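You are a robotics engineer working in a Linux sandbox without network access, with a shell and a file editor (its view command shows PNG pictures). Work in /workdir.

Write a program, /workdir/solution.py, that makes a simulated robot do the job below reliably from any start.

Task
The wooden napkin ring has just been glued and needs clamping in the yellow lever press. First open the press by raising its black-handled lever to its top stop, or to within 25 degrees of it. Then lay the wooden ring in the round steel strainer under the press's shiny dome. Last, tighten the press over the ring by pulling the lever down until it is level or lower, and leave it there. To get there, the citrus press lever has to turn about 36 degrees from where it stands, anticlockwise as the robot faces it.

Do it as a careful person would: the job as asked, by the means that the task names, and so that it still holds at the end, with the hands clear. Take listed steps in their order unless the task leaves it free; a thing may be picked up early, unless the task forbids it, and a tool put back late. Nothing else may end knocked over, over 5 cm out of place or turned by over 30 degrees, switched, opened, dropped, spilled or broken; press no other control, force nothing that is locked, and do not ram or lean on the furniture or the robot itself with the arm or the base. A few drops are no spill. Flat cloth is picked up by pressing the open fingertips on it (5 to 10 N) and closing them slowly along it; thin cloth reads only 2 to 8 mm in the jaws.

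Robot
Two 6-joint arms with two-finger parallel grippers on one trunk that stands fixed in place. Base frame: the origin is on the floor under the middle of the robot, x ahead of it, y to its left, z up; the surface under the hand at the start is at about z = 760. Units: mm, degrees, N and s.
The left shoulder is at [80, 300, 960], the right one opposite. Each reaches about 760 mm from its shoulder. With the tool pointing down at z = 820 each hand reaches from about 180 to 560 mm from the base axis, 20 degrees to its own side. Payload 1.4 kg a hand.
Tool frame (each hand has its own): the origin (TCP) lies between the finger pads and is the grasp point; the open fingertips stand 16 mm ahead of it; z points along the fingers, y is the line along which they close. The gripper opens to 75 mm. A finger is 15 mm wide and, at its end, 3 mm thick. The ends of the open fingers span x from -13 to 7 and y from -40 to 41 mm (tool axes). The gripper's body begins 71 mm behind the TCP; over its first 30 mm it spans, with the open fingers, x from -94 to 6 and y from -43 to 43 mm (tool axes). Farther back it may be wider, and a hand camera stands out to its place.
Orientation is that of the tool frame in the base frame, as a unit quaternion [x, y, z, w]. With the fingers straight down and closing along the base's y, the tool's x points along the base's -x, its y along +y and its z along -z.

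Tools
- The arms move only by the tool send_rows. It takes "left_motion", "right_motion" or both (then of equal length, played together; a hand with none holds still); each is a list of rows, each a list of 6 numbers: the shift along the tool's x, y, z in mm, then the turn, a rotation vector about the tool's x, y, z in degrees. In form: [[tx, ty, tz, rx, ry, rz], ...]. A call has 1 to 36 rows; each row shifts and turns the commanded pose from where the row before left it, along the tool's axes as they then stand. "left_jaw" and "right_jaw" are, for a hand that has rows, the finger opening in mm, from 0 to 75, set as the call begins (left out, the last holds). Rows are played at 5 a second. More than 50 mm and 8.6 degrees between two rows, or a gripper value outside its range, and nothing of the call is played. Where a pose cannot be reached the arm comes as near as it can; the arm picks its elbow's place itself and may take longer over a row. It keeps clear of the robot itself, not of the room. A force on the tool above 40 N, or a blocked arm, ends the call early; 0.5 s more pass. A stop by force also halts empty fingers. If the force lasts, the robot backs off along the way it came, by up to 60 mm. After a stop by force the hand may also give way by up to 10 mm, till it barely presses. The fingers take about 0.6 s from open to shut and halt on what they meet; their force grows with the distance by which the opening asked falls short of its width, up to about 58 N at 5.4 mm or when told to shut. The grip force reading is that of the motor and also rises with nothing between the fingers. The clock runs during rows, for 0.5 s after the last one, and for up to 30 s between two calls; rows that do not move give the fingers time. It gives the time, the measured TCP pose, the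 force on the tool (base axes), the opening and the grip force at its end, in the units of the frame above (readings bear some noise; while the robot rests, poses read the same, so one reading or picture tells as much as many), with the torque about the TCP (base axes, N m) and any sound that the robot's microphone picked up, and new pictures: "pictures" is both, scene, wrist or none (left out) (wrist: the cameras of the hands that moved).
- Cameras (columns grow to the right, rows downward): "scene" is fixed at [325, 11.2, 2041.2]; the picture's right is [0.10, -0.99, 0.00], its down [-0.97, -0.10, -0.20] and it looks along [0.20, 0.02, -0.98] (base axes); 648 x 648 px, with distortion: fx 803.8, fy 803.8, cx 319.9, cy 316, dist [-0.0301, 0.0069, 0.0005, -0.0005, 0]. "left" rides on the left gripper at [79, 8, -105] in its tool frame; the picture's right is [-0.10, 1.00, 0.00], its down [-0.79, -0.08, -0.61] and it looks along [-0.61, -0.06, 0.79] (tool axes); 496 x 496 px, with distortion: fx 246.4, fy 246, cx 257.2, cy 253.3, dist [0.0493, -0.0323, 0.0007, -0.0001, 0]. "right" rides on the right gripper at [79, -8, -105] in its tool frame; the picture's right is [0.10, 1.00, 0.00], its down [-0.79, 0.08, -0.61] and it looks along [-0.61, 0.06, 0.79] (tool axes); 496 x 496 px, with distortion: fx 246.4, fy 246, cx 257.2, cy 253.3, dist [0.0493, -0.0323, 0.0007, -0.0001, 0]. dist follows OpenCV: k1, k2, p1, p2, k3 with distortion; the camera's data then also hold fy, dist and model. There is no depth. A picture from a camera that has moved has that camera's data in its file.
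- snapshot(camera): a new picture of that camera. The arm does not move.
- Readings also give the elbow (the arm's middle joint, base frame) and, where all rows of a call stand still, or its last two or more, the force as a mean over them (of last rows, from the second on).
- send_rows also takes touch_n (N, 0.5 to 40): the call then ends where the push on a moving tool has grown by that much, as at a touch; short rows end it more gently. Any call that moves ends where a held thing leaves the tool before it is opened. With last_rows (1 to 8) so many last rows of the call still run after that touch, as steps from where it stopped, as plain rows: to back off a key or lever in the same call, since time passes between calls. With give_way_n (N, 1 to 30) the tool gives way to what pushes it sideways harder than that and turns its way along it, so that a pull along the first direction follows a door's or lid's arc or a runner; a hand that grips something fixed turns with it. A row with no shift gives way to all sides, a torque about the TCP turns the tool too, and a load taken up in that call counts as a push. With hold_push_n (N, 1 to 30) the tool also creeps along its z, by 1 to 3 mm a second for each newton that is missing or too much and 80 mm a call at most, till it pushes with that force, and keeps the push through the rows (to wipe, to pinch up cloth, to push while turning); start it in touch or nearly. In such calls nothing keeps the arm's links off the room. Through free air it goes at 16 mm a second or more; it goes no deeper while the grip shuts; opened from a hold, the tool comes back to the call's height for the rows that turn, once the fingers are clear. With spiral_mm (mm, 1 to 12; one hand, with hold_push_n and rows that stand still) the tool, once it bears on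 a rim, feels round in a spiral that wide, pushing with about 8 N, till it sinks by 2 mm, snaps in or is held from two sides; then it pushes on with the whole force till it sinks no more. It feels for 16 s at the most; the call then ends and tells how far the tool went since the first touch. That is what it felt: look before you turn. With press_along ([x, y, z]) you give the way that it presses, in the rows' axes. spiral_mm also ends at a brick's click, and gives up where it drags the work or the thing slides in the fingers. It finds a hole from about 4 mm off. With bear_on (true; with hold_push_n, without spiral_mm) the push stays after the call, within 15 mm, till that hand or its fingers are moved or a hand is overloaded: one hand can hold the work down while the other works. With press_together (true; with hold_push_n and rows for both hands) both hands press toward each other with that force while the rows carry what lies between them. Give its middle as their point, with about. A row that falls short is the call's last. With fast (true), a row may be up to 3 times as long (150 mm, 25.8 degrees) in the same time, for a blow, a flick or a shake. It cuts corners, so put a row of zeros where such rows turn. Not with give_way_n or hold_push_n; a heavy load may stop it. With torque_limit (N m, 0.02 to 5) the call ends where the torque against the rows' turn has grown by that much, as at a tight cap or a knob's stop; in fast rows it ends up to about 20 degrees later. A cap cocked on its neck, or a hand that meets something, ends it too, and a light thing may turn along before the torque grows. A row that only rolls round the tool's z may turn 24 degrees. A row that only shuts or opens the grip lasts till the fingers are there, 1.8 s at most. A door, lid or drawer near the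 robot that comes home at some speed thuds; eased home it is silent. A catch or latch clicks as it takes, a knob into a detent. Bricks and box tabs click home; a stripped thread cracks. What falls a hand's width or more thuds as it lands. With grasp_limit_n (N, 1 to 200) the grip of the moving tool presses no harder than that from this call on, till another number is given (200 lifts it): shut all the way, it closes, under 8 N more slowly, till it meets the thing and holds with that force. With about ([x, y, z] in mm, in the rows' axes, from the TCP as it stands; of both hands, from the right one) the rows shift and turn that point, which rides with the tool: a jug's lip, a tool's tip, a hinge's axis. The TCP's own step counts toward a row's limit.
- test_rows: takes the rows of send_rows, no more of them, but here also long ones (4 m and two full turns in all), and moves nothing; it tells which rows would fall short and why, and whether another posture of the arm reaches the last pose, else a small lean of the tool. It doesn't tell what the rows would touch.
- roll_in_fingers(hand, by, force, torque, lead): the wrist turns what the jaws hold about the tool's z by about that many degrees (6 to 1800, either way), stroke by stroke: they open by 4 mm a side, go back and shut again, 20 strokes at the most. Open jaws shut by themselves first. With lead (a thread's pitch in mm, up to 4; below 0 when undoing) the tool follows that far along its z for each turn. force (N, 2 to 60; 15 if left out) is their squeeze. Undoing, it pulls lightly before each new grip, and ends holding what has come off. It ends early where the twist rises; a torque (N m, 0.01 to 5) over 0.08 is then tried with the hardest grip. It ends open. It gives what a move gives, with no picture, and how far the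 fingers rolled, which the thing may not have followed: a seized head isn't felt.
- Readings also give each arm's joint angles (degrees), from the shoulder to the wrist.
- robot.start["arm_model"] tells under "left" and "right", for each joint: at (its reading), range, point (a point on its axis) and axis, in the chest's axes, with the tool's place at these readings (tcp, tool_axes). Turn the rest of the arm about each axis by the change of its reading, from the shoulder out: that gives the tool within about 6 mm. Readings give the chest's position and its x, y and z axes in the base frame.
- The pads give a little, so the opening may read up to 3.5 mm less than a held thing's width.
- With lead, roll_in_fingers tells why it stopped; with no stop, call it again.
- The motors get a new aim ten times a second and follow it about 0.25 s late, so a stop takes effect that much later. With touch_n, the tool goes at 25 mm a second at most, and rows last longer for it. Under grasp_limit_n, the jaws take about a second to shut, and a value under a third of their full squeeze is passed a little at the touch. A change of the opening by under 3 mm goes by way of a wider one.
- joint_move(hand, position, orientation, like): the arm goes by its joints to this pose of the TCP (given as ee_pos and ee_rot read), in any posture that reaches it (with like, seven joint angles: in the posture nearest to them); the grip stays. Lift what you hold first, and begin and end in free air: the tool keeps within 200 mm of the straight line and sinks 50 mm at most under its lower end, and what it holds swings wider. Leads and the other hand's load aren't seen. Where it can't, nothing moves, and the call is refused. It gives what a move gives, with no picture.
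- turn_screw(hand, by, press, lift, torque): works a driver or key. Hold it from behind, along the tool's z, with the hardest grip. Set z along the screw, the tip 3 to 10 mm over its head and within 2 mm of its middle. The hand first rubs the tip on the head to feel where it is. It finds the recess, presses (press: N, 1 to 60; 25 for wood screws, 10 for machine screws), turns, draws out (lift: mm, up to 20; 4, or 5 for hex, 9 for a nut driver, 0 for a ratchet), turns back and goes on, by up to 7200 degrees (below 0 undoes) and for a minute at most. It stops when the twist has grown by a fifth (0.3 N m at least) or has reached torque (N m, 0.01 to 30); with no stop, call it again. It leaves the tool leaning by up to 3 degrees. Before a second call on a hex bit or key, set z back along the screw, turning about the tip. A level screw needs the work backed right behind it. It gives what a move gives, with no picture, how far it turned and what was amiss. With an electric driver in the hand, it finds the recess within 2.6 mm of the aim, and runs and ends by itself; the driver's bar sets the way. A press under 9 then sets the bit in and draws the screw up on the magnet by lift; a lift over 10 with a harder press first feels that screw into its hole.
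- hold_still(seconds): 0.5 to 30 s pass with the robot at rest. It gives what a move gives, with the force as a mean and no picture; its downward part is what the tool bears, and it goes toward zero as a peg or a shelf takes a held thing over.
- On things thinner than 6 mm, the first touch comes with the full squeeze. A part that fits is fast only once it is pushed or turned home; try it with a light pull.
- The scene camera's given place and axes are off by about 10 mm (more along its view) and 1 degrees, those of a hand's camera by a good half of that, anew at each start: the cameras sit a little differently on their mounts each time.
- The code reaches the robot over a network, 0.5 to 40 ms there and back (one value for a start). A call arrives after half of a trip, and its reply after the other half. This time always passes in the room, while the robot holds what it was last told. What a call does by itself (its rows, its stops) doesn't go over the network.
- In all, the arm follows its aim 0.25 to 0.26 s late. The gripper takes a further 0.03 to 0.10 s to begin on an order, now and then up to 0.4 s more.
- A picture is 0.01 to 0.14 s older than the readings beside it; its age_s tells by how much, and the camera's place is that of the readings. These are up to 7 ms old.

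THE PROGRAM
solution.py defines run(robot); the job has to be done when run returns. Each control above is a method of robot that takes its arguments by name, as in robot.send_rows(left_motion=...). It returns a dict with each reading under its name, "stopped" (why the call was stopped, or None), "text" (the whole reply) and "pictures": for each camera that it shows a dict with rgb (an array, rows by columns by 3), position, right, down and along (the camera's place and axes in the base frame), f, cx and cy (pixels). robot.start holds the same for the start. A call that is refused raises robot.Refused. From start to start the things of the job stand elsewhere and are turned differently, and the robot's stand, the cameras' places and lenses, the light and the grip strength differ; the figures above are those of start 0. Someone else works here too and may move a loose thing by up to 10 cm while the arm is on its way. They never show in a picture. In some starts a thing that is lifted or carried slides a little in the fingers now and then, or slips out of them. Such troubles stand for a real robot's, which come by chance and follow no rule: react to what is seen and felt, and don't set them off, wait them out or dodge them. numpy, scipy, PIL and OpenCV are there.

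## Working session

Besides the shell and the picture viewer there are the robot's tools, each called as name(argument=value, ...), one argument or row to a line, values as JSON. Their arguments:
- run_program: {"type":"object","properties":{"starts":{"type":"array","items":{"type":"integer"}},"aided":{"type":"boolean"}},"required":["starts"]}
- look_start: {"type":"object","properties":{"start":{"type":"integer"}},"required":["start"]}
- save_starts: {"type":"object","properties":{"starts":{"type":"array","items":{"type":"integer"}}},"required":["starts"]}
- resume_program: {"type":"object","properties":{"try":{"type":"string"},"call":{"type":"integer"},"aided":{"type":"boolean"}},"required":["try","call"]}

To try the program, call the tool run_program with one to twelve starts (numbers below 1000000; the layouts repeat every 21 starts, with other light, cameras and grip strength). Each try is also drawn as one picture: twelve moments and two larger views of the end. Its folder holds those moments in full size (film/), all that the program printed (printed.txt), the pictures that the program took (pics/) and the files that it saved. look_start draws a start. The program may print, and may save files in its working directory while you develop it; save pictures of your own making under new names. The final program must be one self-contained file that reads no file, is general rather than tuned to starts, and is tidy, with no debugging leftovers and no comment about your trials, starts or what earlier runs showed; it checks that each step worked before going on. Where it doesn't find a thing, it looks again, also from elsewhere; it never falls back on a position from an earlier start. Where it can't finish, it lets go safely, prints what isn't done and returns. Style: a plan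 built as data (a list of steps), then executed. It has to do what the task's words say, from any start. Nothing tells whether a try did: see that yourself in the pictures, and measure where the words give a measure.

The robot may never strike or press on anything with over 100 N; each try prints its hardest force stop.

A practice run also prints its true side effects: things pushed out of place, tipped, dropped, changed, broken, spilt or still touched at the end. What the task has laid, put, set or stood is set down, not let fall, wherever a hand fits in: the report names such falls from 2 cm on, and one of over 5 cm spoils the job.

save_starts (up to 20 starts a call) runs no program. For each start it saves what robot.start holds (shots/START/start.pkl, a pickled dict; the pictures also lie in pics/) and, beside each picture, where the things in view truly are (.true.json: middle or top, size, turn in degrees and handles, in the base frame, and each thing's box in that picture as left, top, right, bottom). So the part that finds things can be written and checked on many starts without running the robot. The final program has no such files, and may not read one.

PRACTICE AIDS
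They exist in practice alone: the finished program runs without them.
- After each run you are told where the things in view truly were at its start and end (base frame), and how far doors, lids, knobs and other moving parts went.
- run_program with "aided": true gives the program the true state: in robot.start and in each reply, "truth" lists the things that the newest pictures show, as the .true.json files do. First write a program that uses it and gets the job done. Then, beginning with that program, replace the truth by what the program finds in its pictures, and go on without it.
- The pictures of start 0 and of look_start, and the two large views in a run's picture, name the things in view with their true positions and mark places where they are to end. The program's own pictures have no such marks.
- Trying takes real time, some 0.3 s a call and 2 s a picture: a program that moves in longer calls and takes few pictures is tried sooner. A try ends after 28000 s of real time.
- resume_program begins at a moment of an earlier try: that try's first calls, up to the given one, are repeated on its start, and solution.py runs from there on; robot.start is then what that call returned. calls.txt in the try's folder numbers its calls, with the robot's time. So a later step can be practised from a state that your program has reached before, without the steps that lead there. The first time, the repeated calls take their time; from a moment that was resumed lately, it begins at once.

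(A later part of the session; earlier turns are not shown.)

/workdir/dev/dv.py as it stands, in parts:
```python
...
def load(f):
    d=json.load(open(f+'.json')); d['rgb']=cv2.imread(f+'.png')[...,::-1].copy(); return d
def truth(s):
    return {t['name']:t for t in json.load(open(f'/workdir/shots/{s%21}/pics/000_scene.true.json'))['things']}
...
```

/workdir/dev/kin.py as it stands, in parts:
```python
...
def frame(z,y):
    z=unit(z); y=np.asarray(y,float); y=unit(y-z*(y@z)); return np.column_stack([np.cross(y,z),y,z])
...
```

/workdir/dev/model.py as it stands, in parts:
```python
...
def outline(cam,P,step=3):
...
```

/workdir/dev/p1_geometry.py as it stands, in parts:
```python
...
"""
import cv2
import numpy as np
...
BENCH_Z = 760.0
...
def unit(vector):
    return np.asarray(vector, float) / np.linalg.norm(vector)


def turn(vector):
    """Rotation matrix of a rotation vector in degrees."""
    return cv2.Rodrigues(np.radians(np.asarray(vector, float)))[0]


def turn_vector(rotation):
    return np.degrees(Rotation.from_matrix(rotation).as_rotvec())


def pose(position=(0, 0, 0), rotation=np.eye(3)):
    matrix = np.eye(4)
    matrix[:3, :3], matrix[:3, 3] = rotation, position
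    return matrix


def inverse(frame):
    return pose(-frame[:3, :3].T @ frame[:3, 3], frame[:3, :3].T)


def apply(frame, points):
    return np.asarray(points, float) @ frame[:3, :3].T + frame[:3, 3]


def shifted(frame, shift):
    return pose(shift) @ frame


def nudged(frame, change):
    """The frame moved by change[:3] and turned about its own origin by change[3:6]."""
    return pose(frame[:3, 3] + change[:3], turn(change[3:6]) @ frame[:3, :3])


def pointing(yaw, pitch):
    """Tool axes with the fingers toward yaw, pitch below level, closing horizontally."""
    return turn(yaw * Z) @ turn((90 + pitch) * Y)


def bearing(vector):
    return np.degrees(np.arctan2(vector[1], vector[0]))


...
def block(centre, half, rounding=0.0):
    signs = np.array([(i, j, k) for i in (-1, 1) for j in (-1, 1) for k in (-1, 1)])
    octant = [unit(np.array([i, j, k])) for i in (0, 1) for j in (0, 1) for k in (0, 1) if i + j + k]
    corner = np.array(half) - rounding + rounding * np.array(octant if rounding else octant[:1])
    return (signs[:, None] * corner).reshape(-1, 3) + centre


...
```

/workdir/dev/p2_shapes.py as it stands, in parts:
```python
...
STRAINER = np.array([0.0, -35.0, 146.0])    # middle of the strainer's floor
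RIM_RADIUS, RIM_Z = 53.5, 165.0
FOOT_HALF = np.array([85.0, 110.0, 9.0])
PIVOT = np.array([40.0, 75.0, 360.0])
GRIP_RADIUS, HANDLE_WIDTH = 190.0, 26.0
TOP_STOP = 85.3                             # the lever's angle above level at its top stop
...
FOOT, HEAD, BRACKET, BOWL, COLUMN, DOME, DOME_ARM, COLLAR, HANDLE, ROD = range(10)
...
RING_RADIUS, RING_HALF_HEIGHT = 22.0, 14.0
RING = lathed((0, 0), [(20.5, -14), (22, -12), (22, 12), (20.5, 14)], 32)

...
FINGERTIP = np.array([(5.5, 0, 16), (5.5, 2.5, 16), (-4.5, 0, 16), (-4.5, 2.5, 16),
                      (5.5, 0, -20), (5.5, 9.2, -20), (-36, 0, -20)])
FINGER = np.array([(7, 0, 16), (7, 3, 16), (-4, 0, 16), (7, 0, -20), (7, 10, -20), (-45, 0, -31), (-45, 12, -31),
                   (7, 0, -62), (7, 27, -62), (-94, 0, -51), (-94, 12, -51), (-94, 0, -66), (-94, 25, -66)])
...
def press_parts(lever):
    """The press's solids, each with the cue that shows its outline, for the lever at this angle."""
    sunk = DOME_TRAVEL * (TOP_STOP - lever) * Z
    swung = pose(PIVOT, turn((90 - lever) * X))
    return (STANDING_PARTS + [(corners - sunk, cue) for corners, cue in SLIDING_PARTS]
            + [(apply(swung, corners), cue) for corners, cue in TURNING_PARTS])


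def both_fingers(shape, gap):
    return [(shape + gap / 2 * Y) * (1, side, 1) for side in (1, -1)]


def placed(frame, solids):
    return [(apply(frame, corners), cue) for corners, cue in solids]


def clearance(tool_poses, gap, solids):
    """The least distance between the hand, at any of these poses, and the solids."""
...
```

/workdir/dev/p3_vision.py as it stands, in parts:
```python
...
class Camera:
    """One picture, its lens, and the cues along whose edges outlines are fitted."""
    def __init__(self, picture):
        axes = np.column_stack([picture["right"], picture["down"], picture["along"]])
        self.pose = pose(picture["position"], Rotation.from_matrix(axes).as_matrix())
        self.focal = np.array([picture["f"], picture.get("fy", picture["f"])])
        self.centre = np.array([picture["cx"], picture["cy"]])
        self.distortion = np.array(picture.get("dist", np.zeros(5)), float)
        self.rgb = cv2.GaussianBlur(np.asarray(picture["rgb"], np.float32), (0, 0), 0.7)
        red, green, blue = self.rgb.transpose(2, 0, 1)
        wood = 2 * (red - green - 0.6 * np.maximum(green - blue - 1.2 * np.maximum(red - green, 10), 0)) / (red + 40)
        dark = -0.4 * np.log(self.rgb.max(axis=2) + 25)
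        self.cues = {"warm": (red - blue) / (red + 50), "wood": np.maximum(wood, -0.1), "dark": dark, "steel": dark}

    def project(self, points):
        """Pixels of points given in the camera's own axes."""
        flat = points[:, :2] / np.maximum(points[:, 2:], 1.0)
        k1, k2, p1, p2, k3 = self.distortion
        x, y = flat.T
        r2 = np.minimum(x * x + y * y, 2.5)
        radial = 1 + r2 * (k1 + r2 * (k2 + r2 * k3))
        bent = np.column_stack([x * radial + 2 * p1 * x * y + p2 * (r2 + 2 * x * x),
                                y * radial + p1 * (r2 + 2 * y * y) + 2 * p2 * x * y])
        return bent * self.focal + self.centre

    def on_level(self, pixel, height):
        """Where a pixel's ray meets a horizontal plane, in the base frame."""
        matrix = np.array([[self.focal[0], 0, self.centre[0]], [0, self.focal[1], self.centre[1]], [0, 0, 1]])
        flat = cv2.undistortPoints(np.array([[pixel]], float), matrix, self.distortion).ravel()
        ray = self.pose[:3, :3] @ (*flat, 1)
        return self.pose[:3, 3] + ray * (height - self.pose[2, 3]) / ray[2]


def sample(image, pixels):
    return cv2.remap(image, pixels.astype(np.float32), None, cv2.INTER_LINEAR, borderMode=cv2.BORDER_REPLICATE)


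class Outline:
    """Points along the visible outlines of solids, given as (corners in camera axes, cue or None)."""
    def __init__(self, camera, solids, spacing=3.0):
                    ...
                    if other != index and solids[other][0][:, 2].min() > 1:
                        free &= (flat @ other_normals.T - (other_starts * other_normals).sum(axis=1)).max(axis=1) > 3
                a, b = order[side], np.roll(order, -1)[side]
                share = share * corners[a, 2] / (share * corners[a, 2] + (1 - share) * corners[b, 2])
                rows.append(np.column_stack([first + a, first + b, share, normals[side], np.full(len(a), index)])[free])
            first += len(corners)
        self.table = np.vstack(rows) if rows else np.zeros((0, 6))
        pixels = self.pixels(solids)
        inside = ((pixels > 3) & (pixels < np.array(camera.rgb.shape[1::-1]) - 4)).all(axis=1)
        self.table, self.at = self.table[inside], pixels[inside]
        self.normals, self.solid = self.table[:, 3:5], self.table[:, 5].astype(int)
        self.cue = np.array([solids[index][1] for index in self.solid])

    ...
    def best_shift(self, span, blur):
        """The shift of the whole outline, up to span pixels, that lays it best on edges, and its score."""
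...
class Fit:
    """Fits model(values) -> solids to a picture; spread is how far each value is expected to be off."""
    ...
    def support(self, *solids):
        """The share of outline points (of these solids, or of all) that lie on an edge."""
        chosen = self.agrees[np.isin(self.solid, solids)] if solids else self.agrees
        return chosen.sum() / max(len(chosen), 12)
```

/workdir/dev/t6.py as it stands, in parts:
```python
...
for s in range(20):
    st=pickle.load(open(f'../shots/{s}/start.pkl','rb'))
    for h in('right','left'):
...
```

View /workdir/m.png

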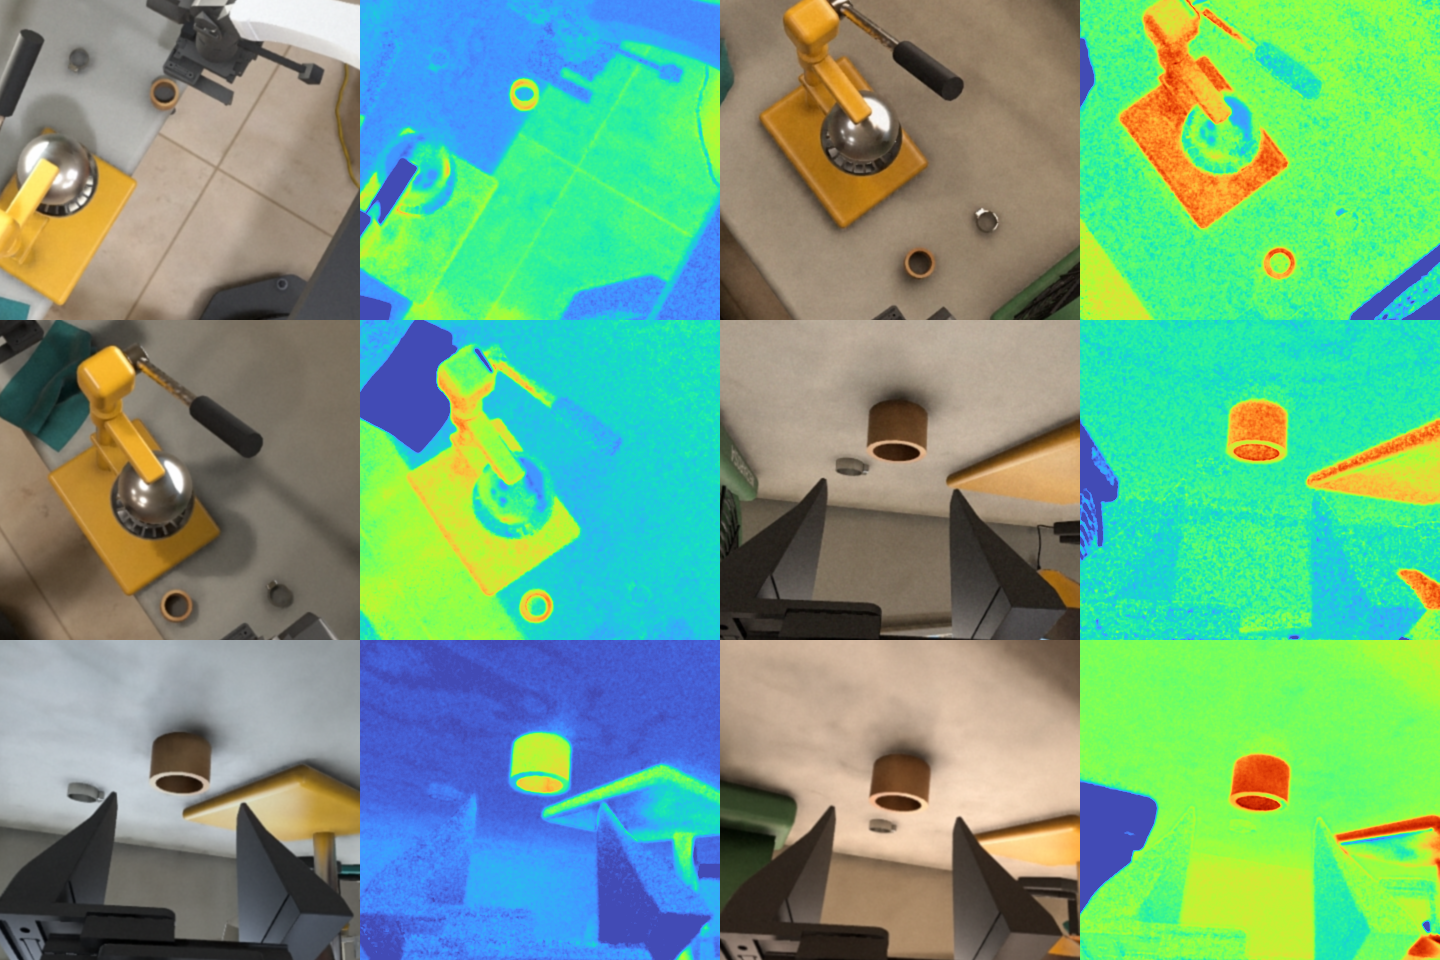

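```bash
cd /workdir/dev; python3 - <<'E'
s=open('p3_vision.py').read()
s=s.replace('''        red, green, blue = self.rgb.transpose(2, 0, 1)
''','''        self.rgb *= self._white_balance()
        red, green, blue = self.rgb.transpose(2, 0, 1)
''').replace('''    def project(self, points):
''','''    def _white_balance(self):
        """Gains that make the bench grey, or the whole picture where the bench is out of view."""
        bench = np.mgrid[430:860:15, -400:400:15, BENCH_Z:BENCH_Z + 1].reshape(3, -1).T
        points = apply(inverse(self.pose), bench)
        pixels = self.project(points)
        pixels = pixels[(points[:, 2] > 50) & self.shows(pixels)].astype(int)
        colours = self.rgb[pixels[:, 1], pixels[:, 0]] if len(pixels) > 150 else self.rgb[::8, ::8].reshape(-1, 3)
        colours = colours[colours.sum(axis=1) >= 0.7 * np.median(colours.sum(axis=1))] + 1
        order = np.argsort(colours[:, 0] / colours[:, 2])
        grey = colours[order[len(order) // 5:len(order) // 2 + 1]].mean(axis=0)
        return np.clip(grey.mean() / grey, 0.75, 1.35)

    def shows(self, pixels):
        return ((pixels > 3) & (pixels < np.array(self.rgb.shape[1::-1]) - 4)).all(axis=1)

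    def project(self, points):
''').replace('''        inside = ((pixels > 3) & (pixels < np.array(camera.rgb.shape[1::-1]) - 4)).all(axis=1)
''','''        inside = camera.shows(pixels)
''')
open('p3_vision.py','w').write(s)
s=open('p2_shapes.py').read()
s=s.replace("[(20.5, -14), (22, -12), (22, 12), (20.5, 14)]","[(RING_RADIUS, -RING_HALF_HEIGHT), (RING_RADIUS, RING_HALF_HEIGHT)]")
open('p2_shapes.py','w').write(s)
E
cat > p4_seeing.py <<'E'

# ---------------------------------------------------------------- finding things from above

def press_from_above(camera):
    """The press's pose and its lever's angle, or None. Trims the camera's pose to agree with them."""
    yellow = ((camera.cues["warm"] > 0.42) & (camera.rgb[..., 1] > 0.55 * camera.rgb[..., 0])).astype(np.uint8)
    count, _, stats, centres = cv2.connectedComponentsWithStats(cv2.morphologyEx(yellow, cv2.MORPH_OPEN, np.ones((5, 5))))
    if count < 2:
        return None
    middle = camera.on_level(centres[1 + stats[1:, cv2.CC_STAT_AREA].argmax()], BENCH_Z + 60)

    def press_pose(values):
        return pose((*values[:2], BENCH_Z), turn(values[2] * Z))

    def model(values):
        solids = placed(inverse(nudged(camera.pose, values[4:])) @ press_pose(values), press_parts(values[3]))
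        return [(corners, None if cue == "steel" else cue) for corners, cue in solids]

    guesses = [np.r_[middle[:2], yaw, lever, np.zeros(6)] for yaw in range(-60, 61, 10) for lever in range(0, 86, 21)]
    guesses.sort(key=lambda guess: -Outline(camera, model(guess), 5).best_shift(45, 4)[1])
    fit = max((Fit(camera, model, guess, [80, 80, 20, 30, 3, 3, 10, 0.3, 0.3, 0.3], span=45) for guess in guesses[:6]),
              key=Fit.support)
    if fit.support() < 0.6:
        return None
    press = press_pose(fit.values)
    camera.pose = nudged(camera.pose, fit.values[4:])
    return press, fit.values[3]


def floor_under(point, press):
    """The height of what a ring at this place rests on: the press's foot or the bench."""
    on_foot = (np.abs(apply(inverse(press), point)[:2]) < FOOT_HALF[:2]).all()
    return BENCH_Z + (2 * FOOT_HALF[2] if on_foot else 0)


def resting_rings(point, floor):
    """The ways a ring can rest near a point: flat, or on its side in several directions."""
    flat = pose((*point[:2], floor + RING_HALF_HEIGHT))
    return [flat] + [pose((*point[:2], floor + RING_RADIUS), turn(yaw * Z) @ turn(90 * Y)) for yaw in range(0, 180, 30)]


def lies_flat(ring):
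    return abs(ring[2, 2]) > np.cos(np.radians(45))


def fit_ring(camera, view, ring, spread, hidden_by=(), span=0):
    """Fits the ring near the given pose; view is the camera's pose in the same frame."""
    def model(values):
        return [(apply(inverse(view) @ nudged(ring, values), RING), "wood"), *hidden_by]

    fit = Fit(camera, model, np.zeros(6), spread, span=span, blur=2.5, reaches=(6, 4, 3, 2, 2))
    fit.ring = nudged(ring, fit.values)
    return fit


def wood_spots(camera, view, press, lever):
    """Places on the bench, best first, where a ring-sized patch is woodier than all round it."""
    cell = 3
    grid = np.mgrid[200:800:cell, -600:600:cell, BENCH_Z + 20:BENCH_Z + 21][..., 0].transpose(1, 2, 0)
    points = apply(inverse(view), grid.reshape(-1, 3))
    pixels = camera.project(points)
    hidden = np.zeros(camera.rgb.shape[:2], np.uint8)
    for corners, _ in placed(inverse(view) @ press, press_parts(lever)[HEAD:]):
        if corners[:, 2].min() > 20:
            cv2.fillConvexPoly(hidden, cv2.convexHull(camera.project(corners).astype(np.int32)), 1)
    seen = ((points[:, 2] > 50) & camera.shows(pixels)).reshape(grid.shape[:2])
    pixels = pixels.reshape(*grid.shape[:2], 2)
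    wood = sample(camera.cues["wood"], pixels)
    offsets = np.mgrid[-14:15, -14:15] * cell
    distance, angle = np.hypot(*offsets), np.arctan2(*offsets)
    contrasts = []
    for sector in np.linspace(0, 2 * np.pi, 8, endpoint=False):
        facing = np.cos(angle - sector) > 0.85
        inner, outer = facing & (distance > 9) & (distance < 22), facing & (distance > 30) & (distance < 40)
        contrasts.append(cv2.filter2D(wood, -1, inner / inner.sum() - outer / outer.sum()))
    score = np.sort(contrasts, axis=0)[:6].mean(axis=0) * seen * (sample(hidden, pixels) == 0)
    score *= cv2.blur(wood, (13, 13)) > 0.08
    peaks = np.argwhere((score == cv2.dilate(score, np.ones((15, 15)))) & (score > 0.03))
    return [grid[i, j] for i, j in sorted(peaks, key=lambda peak: -score[tuple(peak)])[:4]]


def ring_on_bench(camera, view, press, lever, hidden_by=()):
    """The pose of the ring, wherever on the bench this picture shows it, or None."""
    for spot in wood_spots(camera, view, press, lever):
        fits = [fit_ring(camera, view, ring, [10, 10, 2, 1, 1, 15], hidden_by, span=8)
                for ring in resting_rings(spot, floor_under(spot, press))]
        best = max(fits, key=lambda fit: fit.support() + 0.1 * lies_flat(fit.ring))
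        if best.support() > 0.6:
            return best.ring
    return None

E
cat > t9.py <<'E'
for f in ('p1_geometry','p2_shapes','p3_vision','p4_seeing','dv'): exec(open(f+'.py').read())
import time
for s,f in [(s,f'shots/{s}/pics/000_scene') for s in range(20)]+[(16,'runs/004_start16/pics/001_scene'),(10,'runs/003_start10/pics/023_scene')]:
    t=time.time(); c=Camera(load('../'+f)); T=truth(s); r=press_from_above(c)
    if r is None: print(s,'none'); continue
    P,l=r; t1=time.time(); e=P[:2,3]-T['citrus press']['centre'][:2]
    R=ring_on_bench(c,c.pose,P,l)
    print(s,e,round(bearing(P[:,0]),1),round(l,1),'ring',None if R is None else (R[:2,3]-T['napkin ring']['centre'][:2]-e,lies_flat(R)),len(wood_spots(c,c.pose,P,l)),f'{t1-t:.1f} {time.time()-t1:.1f}')
E
python3 t9.py
```

```text
0 [12.3  1.9] -0.3 34.7 ring (array([-0.6,  0.2]), np.True_) 4 1.6 0.2
1 [-18.1   7.9] 0.5 45.1 ring (array([ 1.9, -0.8]), np.True_) 4 1.5 0.1
2 [-16.1  14.1] 0.1 42.0 ring (array([ 1.1, -1.7]), np.True_) 4 1.5 0.1
3 [ 5.2 -5.2] -0.8 40.2 ring (array([-1.4,  0. ]), np.True_) 4 1.1 0.2
4 [ 3.9 -7. ] -0.1 39.5 ring (array([-0. , -0.1]), np.True_) 4 1.1 0.1
5 [2.6 1.1] 0.2 37.9 ring (array([-2.4,  5.1]), np.False_) 4 1.1 0.1
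6 [-8.5  5.2] -0.6 40.4 ring (array([ 0.2, -1.2]), np.True_) 4 1.4 0.2
7 [-10.6  -6.6] 0.8 43.2 ring (array([ 3. , -1.5]), np.True_) 4 1.5 0.2
8 [-10.7 -11. ] -0.4 40.0 ring (array([-0.1, -0.4]), np.True_) 4 1.5 0.1
9 [4.5 1.5] -0.6 39.4 ring (array([0.4, 1.4]), np.True_) 4 1.0 0.1
10 [-1.1 -3. ] -1.0 40.1 ring (array([-2.2, -0.4]), np.True_) 4 1.1 0.1
11 [-9.5 -3.8] -0.8 39.8 ring (array([-2.2,  1.2]), np.True_) 4 1.2 0.1
12 [1.1 1.9] -0.0 42.8 ring (array([1.5, 0. ]), np.True_) 4 1.3 0.2
13 [16.6  1.7] -0.4 38.5 ring (array([-0.7, -0.7]), np.True_) 4 1.4 0.2
14 [-10.7   2.2] -0.1 40.0 ring (array([-0.2,  0.3]), np.True_) 4 1.6 0.2
15 [-3.4 14.1] -0.9 38.3 ring (array([-2.5,  0.8]), np.True_) 4 1.2 0.1
16 [21.6  0.7] 0.2 36.3 ring (array([ 1.6, -1.1]), np.True_) 4 1.3 0.1
17 [-7.  17.7] 0.9 41.6 ring (array([ 4.8, -2.2]), np.True_) 4 1.2 0.2
18 [10.5 -0.7] 0.4 35.4 ring (array([ 1.4, -1.2]), np.True_) 4 1.2 0.1
19 [-10.   12.3] 0.2 39.7 ring None 4 1.0 0.4
16 [21.7  0.7] 0.2 36.2 ring (array([ 1.7, -1. ]), np.True_) 4 1.4 0.2
10 [-0.  -4.5] -0.9 74.3 ring (array([-2.1, -0.2]), np.True_) 4 1.2 0.1
```

```bash
cd /workdir/dev; cat > p5_hand.py <<'E'

# ---------------------------------------------------------------- arms and hands

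OPEN = 75.0


class Trouble(Exception):
    """A step did not go as it should; it may be tried again."""


class Arm:
    """An arm's kinematics, to tell beforehand whether a way is within easy reach."""

    TURNING = [0, 1, 3, 4, 5, 6]
    MARGINS = np.array([(8, 8), (8, 8), (22, 5), (6, 6), (8, 8), (6, 6)])

    def __init__(self, start, side):
        model, chest = start["arm_model"][side], np.array(start["chest position"])
        self.rest, limits, points, self.axes = (np.array(model[key], float)[self.TURNING]
                                                for key in ("at", "range", "point", "axis"))
        self.low, self.high = limits[:, 0] + self.MARGINS[:, 0], limits[:, 1] - self.MARGINS[:, 1]
        self.points = points + chest
        self.tool = pose(model["tcp"] + chest, Rotation.from_matrix(np.transpose(model["tool_axes"])).as_matrix())

    def _solve(self, target, joints):
        for _ in range(40):
            frame, points, axes = np.eye(4), [], []
            for point, axis, angle in zip(self.points, self.axes, joints - self.rest):
                points.append(apply(frame, point))
                axes.append(frame[:3, :3] @ axis)
                frame = frame @ pose(point, turn(angle * axis)) @ pose(-point)
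            tool = frame @ self.tool
            miss = np.r_[target[:3, 3] - tool[:3, 3], 200 * np.radians(turn_vector(target[:3, :3] @ tool[:3, :3].T))]
            if np.linalg.norm(miss) < 1:
                return joints
            slopes = np.hstack([np.cross(axes, tool[:3, 3] - np.array(points)), 200 * np.array(axes)])
            step = np.degrees(np.linalg.solve(slopes @ slopes.T + 100 * np.eye(6), slopes @ miss))
            joints = np.clip(joints + step * min(1, 20 / np.abs(step).max()), self.low, self.high)
        return None

    def ease(self, way):
        """How many degrees the joints keep from their limits along these poses; below 0 if out of reach."""
        joints, least = self.rest, np.inf
        for target in way:
            joints = self._solve(target, joints)
            if joints is None:
                return -1.0
            least = min(least, (joints - self.low).min(), (self.high - joints).min())
        return least


def between(start, end, step, turn_step=7.0):
    """Evenly spaced poses from start (left out) to end."""
    shift, spin = end[:3, 3] - start[:3, 3], turn_vector(end[:3, :3] @ start[:3, :3].T)
    count = int(np.ceil(max(np.linalg.norm(shift) / step, np.linalg.norm(spin) / turn_step, 1)))
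    return [nudged(start, np.r_[shift, spin] * k / count) for k in range(1, count + 1)]


class Hand:
    """One hand. Its poses are true ones: the readings, corrected by what its camera has seen."""

    def __init__(self, robot, side):
        self.robot, self.side, self.outward = robot, side, 1 if side == "left" else -1
        self.arm = Arm(robot.start, side)
        self.shoulder = self.arm.points[0]
        self._take(robot.start)
        self.command = self.reading
        self.offset, self.skew = np.zeros(3), np.eye(3)
        self.mount = inverse(self.reading) @ Camera(robot.start["pictures"][side]).pose
        self.mount_support, self.has_seen_press = 0.0, False
        self.home = pose((250, 420 * self.outward, 1020), pointing(10 * self.outward, 50))
        self.ring = None
        self.calibrate(Camera(robot.start["pictures"][side]))

    def _take(self, reply):
        self.reading = pose(reply[f"{self.side}_ee_pos"], Rotation.from_quat(reply[f"{self.side}_ee_rot"]).as_matrix())
        self.gap = reply[f"{self.side}_finger_gap"]
        self.force = np.array(reply[f"{self.side}_contact_force"])

    @property
    def tool(self):
        return shifted(self.reading, self.offset) @ pose(rotation=self.skew)

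    @property
    def view(self):
        return self.tool @ self.mount

    def correct(self, tool):
        """Takes this pose as where the tool truly is now."""
        self.offset, self.skew = tool[:3, 3] - self.reading[:3, 3], self.reading[:3, :3].T @ tool[:3, :3]

    def as_read(self, tool):
        return shifted(tool, -self.offset) @ pose(rotation=self.skew.T)

    def ease(self, way):
        return self.arm.ease([self.as_read(tool) for tool in way])

    def _play(self, commands, jaw=None, **options):
        """Sends the commanded poses as rows. Returns why the move was stopped, or None."""
        if jaw is not None:
            options[f"{self.side}_jaw"] = float(jaw)
        for first in range(0, len(commands), 36):
            rows = []
            for command in commands[first:first + 36]:
                change = inverse(self.command) @ command
                rows.append(np.r_[change[:3, 3], turn_vector(change[:3, :3])].round(4).tolist())
                self.command = command
            reply = self.robot.send_rows(**{f"{self.side}_motion": rows}, **options)
            self._take(reply)
            lag = inverse(self.command) @ self.reading
            astray = np.linalg.norm(lag[:3, 3]) > 25 or np.linalg.norm(turn_vector(lag[:3, :3])) > 10
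            if reply["stopped"] or astray:
                self.command = self.reading
                return reply["stopped"] or "the hand fell short"
        return None

    def try_move(self, *way, step=30.0, **options):
        commands = [self.command]
        for tool in way:
            commands += between(commands[-1], self.as_read(tool), step)
        return self._play(commands[1:], **options)

    def move(self, *way, **options):
        stopped = self.try_move(*way, **options)
        if stopped:
            raise Trouble(f"the {self.side} hand was stopped: {stopped}")

    def creep(self, target, step=8.0, rounds=3, **options):
        """Moves by what is still missing, again and again, so that the joints' sag and friction are made up."""
        for _ in range(rounds):
            shift = target[:3, 3] - self.tool[:3, 3]
            spin = turn_vector(target[:3, :3] @ self.tool[:3, :3].T)
            if np.linalg.norm(shift) < 1.5 and np.linalg.norm(spin) < 1.5:
                break
            stopped = self._play(between(self.command, nudged(self.command, np.r_[shift, spin]), step), **options)
            if stopped:
                return stopped
        return None

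    def grip(self, jaw, force=25):
        self._play([self.command] * 3, jaw, grasp_limit_n=force)

    def look(self):
        self._play([self.command])
        camera = Camera(self.robot.snapshot(camera=self.side)["pictures"][self.side])
        if self.mount_support < 0.9 and self.gap > OPEN - 2:
            self.calibrate(camera)
        return camera

    def calibrate(self, camera):
        """Finds how the camera sits on the hand from the open fingertips in its picture."""
        solids = [(tip, "dark") for tip in both_fingers(FINGERTIP, self.gap)] + [(block((-30, 0, -36), (36, 70, 19)), None)]

        def model(values):
            return placed(inverse(nudged(self.mount, values)), solids)

        fit = max((Fit(camera, model, np.zeros(6), [6, 6, 6, 0.6, 0.6, 0.6], np.r_[depth * self.mount[:3, 2], 0, 0, 0],
                       span=30, blur=2.5, reaches=(6, 4, 3, 2, 2)) for depth in (-10, -5, 0, 5, 10)), key=Fit.support)
        if fit.support() > max(self.mount_support, 0.7):
            self.mount, self.mount_support = nudged(self.mount, fit.values), fit.support()

    def in_own_view(self, fingers=True):
        """The parts of the hand, and what it holds, that hide things from its camera."""
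        solids = [block((-44, 0, -80), (52, 65, 26))] + (both_fingers(FINGER, self.gap) if fingers else [])
        if fingers and self.ring is not None:
            solids.append(apply(self.ring, 1.15 * RING))
        return placed(inverse(self.mount), [(corners, None) for corners in solids])

E
cat > p6_job.py <<'E'

# ---------------------------------------------------------------- the job

PICK_PITCH = 40.0       # as shallow as the camera under the hand allows on the bench
LAY_PITCH = 14.0        # shallow enough for the back of the fingers to stay clear of the dome


def heading(yaw):
    return turn(yaw * Z) @ X


class Job:
    """What is known of the press and the ring, and the actions and checks that the plan is made of."""

    def __init__(self, robot):
        self.robot = robot
        self.hands = [Hand(robot, "right"), Hand(robot, "left")]
        self.hand = self.hands[0]
        self.press = self.lever = self.picked_at = None
        self.scene_view = None
        self.firmness = 0

    # ---- getting about

    def use(self, hand):
        if hand is not self.hand:
            self.hand.move(self.hand.home)
            self.hand = hand

    def obstacles(self):
        return placed(self.press, press_parts(self.lever))

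    def back_off(self):
        """Draws the working hand away from whatever it is at; an empty hand opens first."""
        hand = self.hand
        if hand.ring is not None and hand.gap < 20:
            hand.ring = None
        if hand.ring is None:
            hand.grip(max(hand.gap, RELEASE_GAP))
        if self.press is not None and clearance([hand.tool], hand.gap, self.obstacles()) < 60 or hand.tool[2, 3] < 900:
            lifted = shifted(hand.tool, (28 if hand.ring is not None else 4) * Z)
            hand.try_move(lifted, lifted @ pose(-90 * Z), step=12)
        hand.try_move(hand.home, jaw=None if hand.ring is not None else OPEN)

    def give_up(self):
        """Puts a held ring back where it was taken, and leaves both hands open and clear."""
        self.back_off()
        hand = self.hand
        if hand.ring is not None:
            above = shifted(self.picked_at, 60 * Z)
            hand.try_move(above)
            hand.try_move(self.picked_at, step=8, touch_n=10)
            hand.grip(OPEN)
            hand.ring = None
            hand.try_move(above, hand.home)

    # ---- seeing

    def scene(self):
        return Camera(self.robot.snapshot(camera="scene")["pictures"]["scene"])

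    def sight_press(self):
        """Fits the press in the hand's picture. That tells where the hand truly is, and the lever's angle."""
        hand = self.hand
        camera, tool, hidden_by = hand.look(), hand.tool, hand.in_own_view()

        def model(values):
            view = nudged(tool, values) @ hand.mount
            return placed(inverse(view) @ self.press, press_parts(values[6])) + hidden_by

        spread = [7, 7, 7, 2, 2, 2, 6] if hand.has_seen_press else [18, 18, 12, 4, 4, 4, 6]
        expected = np.r_[np.zeros(6), self.lever]
        sight = hand.view[:3, 2]
        firsts = [expected + np.r_[depth * sight, roll * sight, lever]
                  for depth, roll, lever in itertools.product((0, -18, 18), (0, -4, 4), (0, -7, 7))]
        fit = Fit(camera, model, expected, spread, span=25)
        for first in firsts:
            if fit.support() > 0.85:
                break
            fit = max(fit, Fit(camera, model, expected, spread, first, span=50), key=Fit.support)
        if fit.support() < 0.6 or fit.support(FOOT) < 0.5:
            return False
        hand.correct(nudged(tool, fit.values))
        hand.has_seen_press, self.lever = True, fit.values[6]
        return True

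    def survey(self):
        """Looks at the whole press with the working hand, from further places if need be."""
        hand = self.hand
        middle = apply(self.press, (0, -55, 0))
        for swing, distance, height, pitch in SURVEYS:
            yaw = bearing(middle - hand.shoulder) + swing
            tool = pose(middle - distance * heading(yaw) + height * Z, pointing(yaw, pitch))
            if hand.ease([tool]) >= 0:
                hand.move(tool)
                if self.sight_press():
                    return
        self.press = None
        raise Trouble("the press is not where it was seen")

    def sight_ring(self):
        """The ring on the bench as the working hand sees it, or None. Its height corrects the hand's."""
        hand = self.hand
        ring = ring_on_bench(hand.look(), hand.view, self.press, self.lever, hand.in_own_view())
        if ring is None:
            return None
        rests_at = floor_under(ring[:3, 3], self.press) + (RING_HALF_HEIGHT if lies_flat(ring) else RING_RADIUS)
        rise = (rests_at - ring[2, 3]) * Z
        hand.correct(shifted(hand.tool, rise))
        return shifted(ring, rise)

    def find_ring(self):
        """Looks for the ring from above with the hands out of the way, then with each hand's camera."""
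        self.hand.move(self.hand.home, jaw=OPEN)
        for _ in range(2):
            ring = ring_on_bench(self.scene(), self.scene_view, self.press, self.lever)
            if ring is not None:
                return ring
        for hand in self.hands:
            self.use(hand)
            for yaw in (0, 35, -25):
                yaw *= -hand.outward
                hand.move(pose((*(hand.shoulder + 250 * heading(yaw))[:2], BENCH_Z + 240), pointing(yaw, 65)))
                ring = self.sight_ring()
                if ring is not None:
                    return ring
        raise Trouble("the ring is nowhere to be seen")

    def sight_held_ring(self):
        """Updates how the ring sits in the fingers, and raises Trouble if it is gone."""
        hand = self.hand
        camera = hand.look()
        if hand.gap < 20:
            raise Trouble("the ring slipped out of the fingers")
        fit = max((fit_ring(camera, hand.mount, nudged(hand.ring, (0, 0, 0, 0, tilt, 0)), [5, 1.5, 5, 1, 8, 1],
                            hand.in_own_view(fingers=False), span=20) for tilt in (0, -15, 15)), key=Fit.support)
        if fit.support() > 0.55:
            hand.ring = fit.ring

    # ---- the press

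    def find_press(self):
        for hand in self.hands:
            hand.move(shifted(hand.tool, (-30, 0, 40)), hand.home, jaw=None if hand.ring is not None else OPEN)
        for _ in range(3):
            camera = self.scene()
            found = press_from_above(camera)
            if found:
                (self.press, self.lever), self.scene_view = found, camera.pose
                for hand in self.hands:
                    hand.has_seen_press = False
                return

    def press_is_found(self):
        return self.press is not None

    # ---- the lever

    def at_handle(self, lever, yaw, rise):
        """The tool's pose with the handle between its fingers, which point toward yaw and, near the top, upward."""
        along = self.press[:3, :3] @ turn((90 - lever) * X) @ Z
        fingers = pointing(bearing(self.press[:3, 0]) + yaw, -rise * np.sin(np.radians(lever)))[:, 2]
        closing = unit(np.cross(along, fingers))
        axes = np.column_stack([np.cross(closing, fingers), closing, fingers])
        return pose(apply(self.press, PIVOT) + GRIP_RADIUS * along + 12 * fingers, axes)

    def choose_lever_hold(self, goal):
        """The hand and the direction of its fingers that follow the lever to the goal most easily."""
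        choices = []
        for hand, yaw, rise in itertools.product(self.hands, (0, 12, 24, 34), (0, 15, 30)):
            yaw *= -hand.outward
            arc = [self.at_handle(lever, yaw, rise) for lever in np.linspace(self.lever, goal, 5)]
            way = [arc[0] @ pose(-100 * Z), *arc, arc[-1] @ pose(-100 * Z)]
            ease = hand.ease(way)
            if ease >= 0 and clearance(way, OPEN, self.obstacles()[:HANDLE]) > 20:
                choices.append((min(ease, 25) - 0.2 * (abs(yaw) + rise) + 4 * (hand is self.hand), hand, yaw, rise))
        if not choices:
            raise Trouble("the lever is out of reach")
        return max(choices, key=lambda choice: choice[0])[1:]

    def swing_lever(self, stop, beyond, push):
        """Carries the handle in loosely closed fingers to a stop, and leans on that with up to push newtons."""
        hand, yaw, rise = self.choose_lever_hold(stop + beyond)
        self.use(hand)
        self.survey()
        hold = self.at_handle(self.lever, yaw, rise)
        hand.move(hold @ pose(-100 * Z), jaw=OPEN)
        hand.move(hold, step=15)
        hand.grip(0, force=10)
        if abs(hand.gap - HANDLE_WIDTH) > 6:
            raise Trouble("the fingers missed the lever's handle")
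        hand.grip(HANDLE_WIDTH + 5)

        def arc(start, end):
            return [self.at_handle(lever, yaw, rise) for lever in np.linspace(start, end, 2 + int(abs(end - start) / 3))]

        near = self.lever if abs(stop - self.lever) < 8 else stop - 8 * np.sign(beyond)
        hand.move(*arc(self.lever, near), step=12)
        hand.try_move(*arc(near, stop + beyond), step=4, touch_n=push)
        self.lever = stop
        hand.grip(OPEN)
        hand.move(hand.tool @ pose(-100 * Z), step=20)

    def raise_lever(self):
        self.swing_lever(TOP_STOP, 4 + 2 * self.firmness, 10 + 3 * self.firmness)

    def lever_is_up(self):
        self.survey()
        return self.lever > TOP_STOP - (3 if self.firmness < 2 else 10)

    def lower_lever(self):
        self.swing_lever(CLAMPED, -5 - 2 * self.firmness, 16 + 4 * self.firmness)

    def lever_is_down(self):
        self.survey()
        return self.lever <= 0

    # ---- the ring

    def ways_to_ring(self, ring):
        """For each direction worth trying: the poses to look from, to close in from and to grip at."""
        middle = ring[:3, 3]
        if lies_flat(ring):
            side = bearing(self.press[:3, 0])
            for yaw in side + np.array([35, 45, 25, 55, 10, 70, 0, 85, -15, -30]):
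                ahead = heading(yaw)
                grip = pose(middle - 4 * ahead + 8 * Z, pointing(yaw, PICK_PITCH))
                yield pose(middle - 75 * ahead + 110 * Z, pointing(yaw, 55)), shifted(grip, 35 * Z - 40 * ahead), grip
        else:
            axis = (bearing(ring[:3, 2]) + 90) % 180 - 90
            for yaw in (axis, axis - 180 * np.sign(axis)):
                grip = pose(middle + 5 * Z, pointing(yaw, 90))
                yield shifted(grip, 110 * Z), shifted(grip, 55 * Z), grip

    def choose_way_to_ring(self, ring):
        choices = []
        for hand in self.hands:
            for rank, way in enumerate(self.ways_to_ring(ring)):
                room = clearance(way, PICK_GAP, self.obstacles())
                if room > 2 and hand.ease(way) >= 0:
                    choices.append((min(room, 18) - 0.3 * rank, hand, way))
            if choices:
                return max(choices, key=lambda choice: choice[0])[1:]
        raise Trouble("no hand can get at the ring")

    def pick_ring(self):
        if self.hand.ring is not None:
            return
        ring = self.find_ring()
        hand, _ = self.choose_way_to_ring(ring)
        self.use(hand)
        if not hand.has_seen_press:
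            self.survey()
        stage = 0
        for _ in range(8):
            chosen, way = self.choose_way_to_ring(ring)
            if chosen is not hand:
                break
            hand.move(way[stage], jaw=OPEN)
            before, ring = ring, self.sight_ring()
            if ring is None:
                break
            if np.linalg.norm(ring[:3, 3] - before[:3, 3]) > 20 or lies_flat(ring) != lies_flat(before):
                hand.move(way[0])
                stage = 0
            elif stage == 0:
                stage = 1
            else:
                return self.close_on_ring(ring, way)
        raise Trouble("the ring is not where it was seen")

    def close_on_ring(self, ring, planned):
        hand = self.hand
        _, ready, grip = min(self.ways_to_ring(ring),
                             key=lambda way: np.linalg.norm(way[2][:3, :3] - planned[2][:3, :3]))
        stopped = hand.creep(shifted(grip, 0.3 * (ready - grip)[:3, 3]), rounds=1, jaw=PICK_GAP) or hand.creep(grip, step=5)
        if stopped:
            raise Trouble(f"the hand was stopped at the ring: {stopped}")
        hand.grip(0)
        if abs(hand.gap - 2 * RING_RADIUS) > 5:
            raise Trouble("the fingers missed the ring")
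        self.picked_at, hand.ring = hand.tool, inverse(hand.tool) @ ring
        hand.ring[1, 3] = 0
        hand.move(shifted(hand.tool, 40 * Z), step=12)

    def ring_is_held(self):
        if self.hand.ring is not None:
            self.sight_held_ring()
        return self.hand.ring is not None

    def laying_pose(self, yaw, pitch, short):
        """The tool's pose with the held ring's lowest edge on the strainer's floor, so that the ring,
        let go, settles flat this far short of the middle."""
        axes = pointing(yaw, pitch)
        ring = pose(rotation=axes) @ self.hand.ring
        axis = ring[:3, 2] * np.sign(ring[2, 2])
        cos, sin = axis[2], np.hypot(*axis[:2])
        settles = -axis * (1, 1, 0) * (RING_HALF_HEIGHT + RING_RADIUS * sin / (1 + cos))
        middle = (apply(self.press, STRAINER) - short * heading(yaw) - settles
                  + (RING_HALF_HEIGHT * cos + RING_RADIUS * sin) * Z)
        tool = pose(middle - ring[:3, 3], axes)
        undersides = apply(tool, [(7, RING_RADIUS, z) for z in range(-60, 17, 2)]) - apply(self.press, STRAINER * (1, 1, 0))
        over_rim = np.hypot(*undersides[:, :2].T) > RIM_RADIUS - 5
        return shifted(tool, max(0, RIM_Z + 1 - undersides[over_rim, 2].min()) * Z)

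    def way_into_strainer(self, yaw):
        """The poses outside the strainer, over it and down in it, far enough from the dome."""
        for short, pitch in itertools.product((6, 10, 14), (LAY_PITCH, LAY_PITCH - 5)):
            down = self.laying_pose(yaw, pitch, short)
            over = shifted(down, 30 * Z - 7 * heading(yaw))
            way = [shifted(over, -75 * heading(yaw)), over, down]
            if clearance(way, RELEASE_GAP, self.obstacles()[COLUMN:]) > 8:
                return way
        return None

    def lay_ring(self):
        hand = self.hand
        for yaw in bearing(self.press[:3, 0]) + np.array([60, 50, 40, 25, 10, 0, -15, -30]):
            way = self.way_into_strainer(yaw)
            beside = apply(self.press, STRAINER) - 150 * heading(yaw)
            looking = pose(beside + 95 * Z, pointing(yaw, 32))
            if way and hand.ease([looking, *way]) >= 0:
                break
        else:
            raise Trouble("there is no way into the strainer")
        low = pose((*beside[:2], hand.tool[2, 3]), pointing(yaw, PICK_PITCH + 5))
        around = shifted(hand.tool, -40 * self.press[:3, 1])
        direct = clearance(between(hand.tool, low, 20), hand.gap, self.obstacles()) > 10
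        hand.move(*([] if direct else [around]), low, looking, step=25)
        self.sight_held_ring()
        if not self.sight_press():
            self.survey()
        hand.move(way[0], step=20)
        self.sight_press()
        self.sight_held_ring()
        way = self.way_into_strainer(yaw)
        if not way:
            raise Trouble("the ring sits badly in the fingers")
        stopped = hand.creep(way[0], rounds=1) or hand.creep(way[1], step=10, rounds=2, touch_n=15)
        if stopped:
            raise Trouble(f"the hand was stopped on the way into the strainer: {stopped}")
        self.sight_held_ring()
        down = (self.way_into_strainer(yaw) or way)[2]
        hand.creep(down, step=5, rounds=2, touch_n=8)
        if hand.gap > 20 and np.linalg.norm((hand.tool - down)[:3, 3]) > 10:
            raise Trouble("the ring did not get down to the strainer's floor")
        hand.grip(RELEASE_GAP)
        hand.ring = None
        hand.move(shifted(hand.tool, 12 * Z - 10 * heading(yaw)), way[0], step=8)
        hand.move(looking, jaw=OPEN)

    def ring_is_in(self):
        self.survey()
        hand = self.hand
        camera, floor = hand.look(), apply(self.press, STRAINER)
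        fit = max((fit_ring(camera, hand.view, ring, [10, 10, 2, 2, 2, 15], hand.in_own_view(), span=25)
                   for ring in resting_rings(floor, floor[2])), key=lambda fit: fit.support() + 0.1 * lies_flat(fit.ring))
        return fit.support() > 0.5 and lies_flat(fit.ring) and np.linalg.norm((fit.ring[:3, 3] - floor)[:2]) < 30

    def clear_hands(self):
        self.hand.move(self.hand.home, jaw=OPEN)

    def hands_are_clear(self):
        return all(clearance([hand.tool], OPEN, self.obstacles()) > 40 for hand in self.hands)


SURVEYS = [(0, 190, 380, 45), (0, 170, 420, 52), (15, 200, 340, 40), (-15, 190, 400, 48), (0, 140, 400, 55)]
PICK_GAP, RELEASE_GAP, CLAMPED = 68.0, 54.0, -2.0

Step = collections.namedtuple("Step", "name action check tries back")

PLAN = [
    Step("find the press", Job.find_press, Job.press_is_found, tries=4, back=0),
    Step("raise the lever to its top stop", Job.raise_lever, Job.lever_is_up, tries=4, back=0),
    Step("pick up the ring", Job.pick_ring, Job.ring_is_held, tries=6, back=0),
    Step("lay the ring in the strainer", Job.lay_ring, Job.ring_is_in, tries=6, back=1),
    Step("pull the lever down to level or lower", Job.lower_lever, Job.lever_is_down, tries=3, back=0),
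    Step("move the hands clear", Job.clear_hands, Job.hands_are_clear, tries=2, back=0),
]


def run(robot):
    job, failures, index = Job(robot), collections.Counter(), 0
    while index < len(PLAN):
        step = PLAN[index]
        job.firmness = failures[step]
        try:
            if index and job.press is None:
                job.find_press()
                if job.press is None:
                    raise Trouble("the press is not to be seen")
            step.action(job)
            if not step.check(job):
                raise Trouble("its check failed")
            print(f"done: {step.name}")
            index += 1
        except (Trouble, robot.Refused) as trouble:
            failures[step] += 1
            print(f"trouble with '{step.name}': {trouble}")
            if failures[step] >= step.tries:
                job.give_up()
                print("not done: " + "; ".join(left.name for left in PLAN[index:]))
                return
            job.back_off()
            index -= step.back
E
sed -i 's/^import cv2$/import collections\nimport itertools\n\nimport cv2/' p1_geometry.py
sed -i 's/GRIP_RADIUS, HANDLE_WIDTH = 190.0/GRIP_RADIUS, HANDLE_WIDTH = 178.0/' p2_shapes.py
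cat > p9_debug.py <<'E'

# ---- development logging
import sys as _sys, pickle as _pickle
np.set_printoptions(precision=1,suppress=True,linewidth=200)
_log=open('log.txt','w'); _n=[0]; _fits=[]
def _L(*a): print(*a,file=_log,flush=True)
def _show(fit,name):
    z=np.ascontiguousarray(np.clip(fit.camera.rgb[...,::-1],0,255).astype(np.uint8))
    if len(fit.agrees):
        for u,a in zip(fit.outline.at,fit.agrees): cv2.circle(z,tuple(np.round(u).astype(int).tolist()),0,(255,0,0) if a else (0,0,255),-1)
    _n[0]+=1; cv2.putText(z,f'{_n[0]} {name} {fit.support():.2f}',(5,490),0,.6,(0,255,0),2); cv2.imwrite(f'fit{_n[0]:02d}.jpg',z)
_fi=Fit.__init__
def _fi2(s,*a,**k): _fi(s,*a,**k); _fits.append(s)
Fit.__init__=_fi2
def _wrap(name):
    f=getattr(Job,name)
    def g(s,*a,**k):
        _fits.clear(); r=f(s,*a,**k); h=s.hand
        F=[x for x in _fits if len(x.values)==7 or hasattr(x,'ring')]; b=max(F,key=Fit.support) if F else None
        if b is not None: _show(b,name)
        _L('  >',_n[0],name,h.side,'sup',b and round(b.support(),2),'n',len(F),'off',h.offset,'skew',turn_vector(h.skew),'lever',round(s.lever,1),
           'ret',r if not isinstance(r,np.ndarray) else (r[:3,3]-s.press[:3,3],r[:3,2]),
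           'held',None if h.ring is None else (h.ring[:3,3],round(float(np.degrees(np.arctan2(abs(h.ring[2,2]),h.ring[0,2]*np.sign(h.ring[2,2])))),1)),
           (b.ring[:3,3]-apply(s.press,STRAINER)) if name=='ring_is_in' else '')
        return r
    setattr(Job,name,g)
for _m in ('sight_press','sight_ring','sight_held_ring','ring_is_in'): _wrap(_m)
_run=run
class _R:
    def __init__(s,r): s.r=r; s.start=r.start; s.Refused=r.Refused; s.k=0
    def snapshot(s,**k): s.k+=1; return s.r.snapshot(**k)
    def __getattr__(s,n): return getattr(s.r,n)
    def send_rows(s,**k):
        s.k+=1; r=s.r.send_rows(**k); h='left' if 'left_motion' in k else 'right'; f=_sys._getframe(1); H=f.f_locals['self']
        while f.f_code.co_name in('_play','move','try_move','creep','grip','look'): f=f.f_back
        extra=[l for l in r['text'].split('\n') if not l.startswith(('left','right','chest','t:'))]
        _L(s.k,f.f_code.co_name,h[0],f"t{r['t']}",'n',len(k[h+'_motion']),np.array(r[h+'_ee_pos']),'lag',np.array(r[h+'_ee_pos'])-H.command[:3,3],'F',np.array(r[h+'_contact_force']),'gap',r[h+'_finger_gap'],{a:b for a,b in k.items() if 'motion' not in a} or '',extra or '')
        return r
def run(robot): _run(_R(robot))
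E
cat > build.sh <<'E'
cd /workdir/dev; cat p1_geometry.py p2_shapes.py p3_vision.py p4_seeing.py p5_hand.py p6_job.py > ../solution.py
[ "$1" = debug ] && cat p9_debug.py >> ../solution.py
python3 -m py_compile ../solution.py && echo built
E
sed -i 's/\[10, 10, 2, 1, 1, 15\]/[10, 10, 7, 1, 1, 15]/' p4_seeing.py
bash build.sh debug
cat > t10.py <<'E'
for f in ('p1_geometry','p2_shapes','p3_vision','p4_seeing','p5_hand','p6_job','dv'): exec(open(f+'.py').read())
import time
class R: pass
for s in range(20):
    r=R(); r.start=pickle.load(open(f'../shots/{s}/start.pkl','rb')); T=truth(s); t=time.time()
    j=Job(r); j.press=pose((*T['citrus press']['centre'][:2],760)); j.lever=39
    o=[[round(h.mount_support,2) for h in j.hands]]
    h,y,ri=j.choose_lever_hold(89.3); o.append((h.side,y,ri,round(h.ease([j.at_handle(89,y,ri)])))); j.lever=85.3; j.hand=j.hands[0]
    h,y,ri=j.choose_lever_hold(-7); o.append((h.side,y,ri))
    ring=pose(T['napkin ring']['centre']); h,w=j.choose_way_to_ring(ring); o.append((h.side,round(bearing(w[2][:3,2])),round(clearance(w,68,j.obstacles()))))
    h.ring=inverse(w[2])@ring; w=j.way_into_strainer(60); o.append((w[2][:3,3]-apply(j.press,STRAINER),round(h.ease(w)),round(clearance(w,54,j.obstacles()[COLUMN:]))))
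    print(s,*[str(x).replace('np.float64','') for x in o],round(time.time()-t,1))
E
python3 t10.py
```

```text
builtTraceback (most recent call last):
  File "/workdir/dev/t10.py", line 9, in <module>
    h,y,ri=j.choose_lever_hold(-7); o.append((h.side,y,ri))
           ~~~~~~~~~~~~~~~~~~~^^^^
  File "<string>", line 178, in choose_lever_hold
Trouble: the lever is out of reach
```

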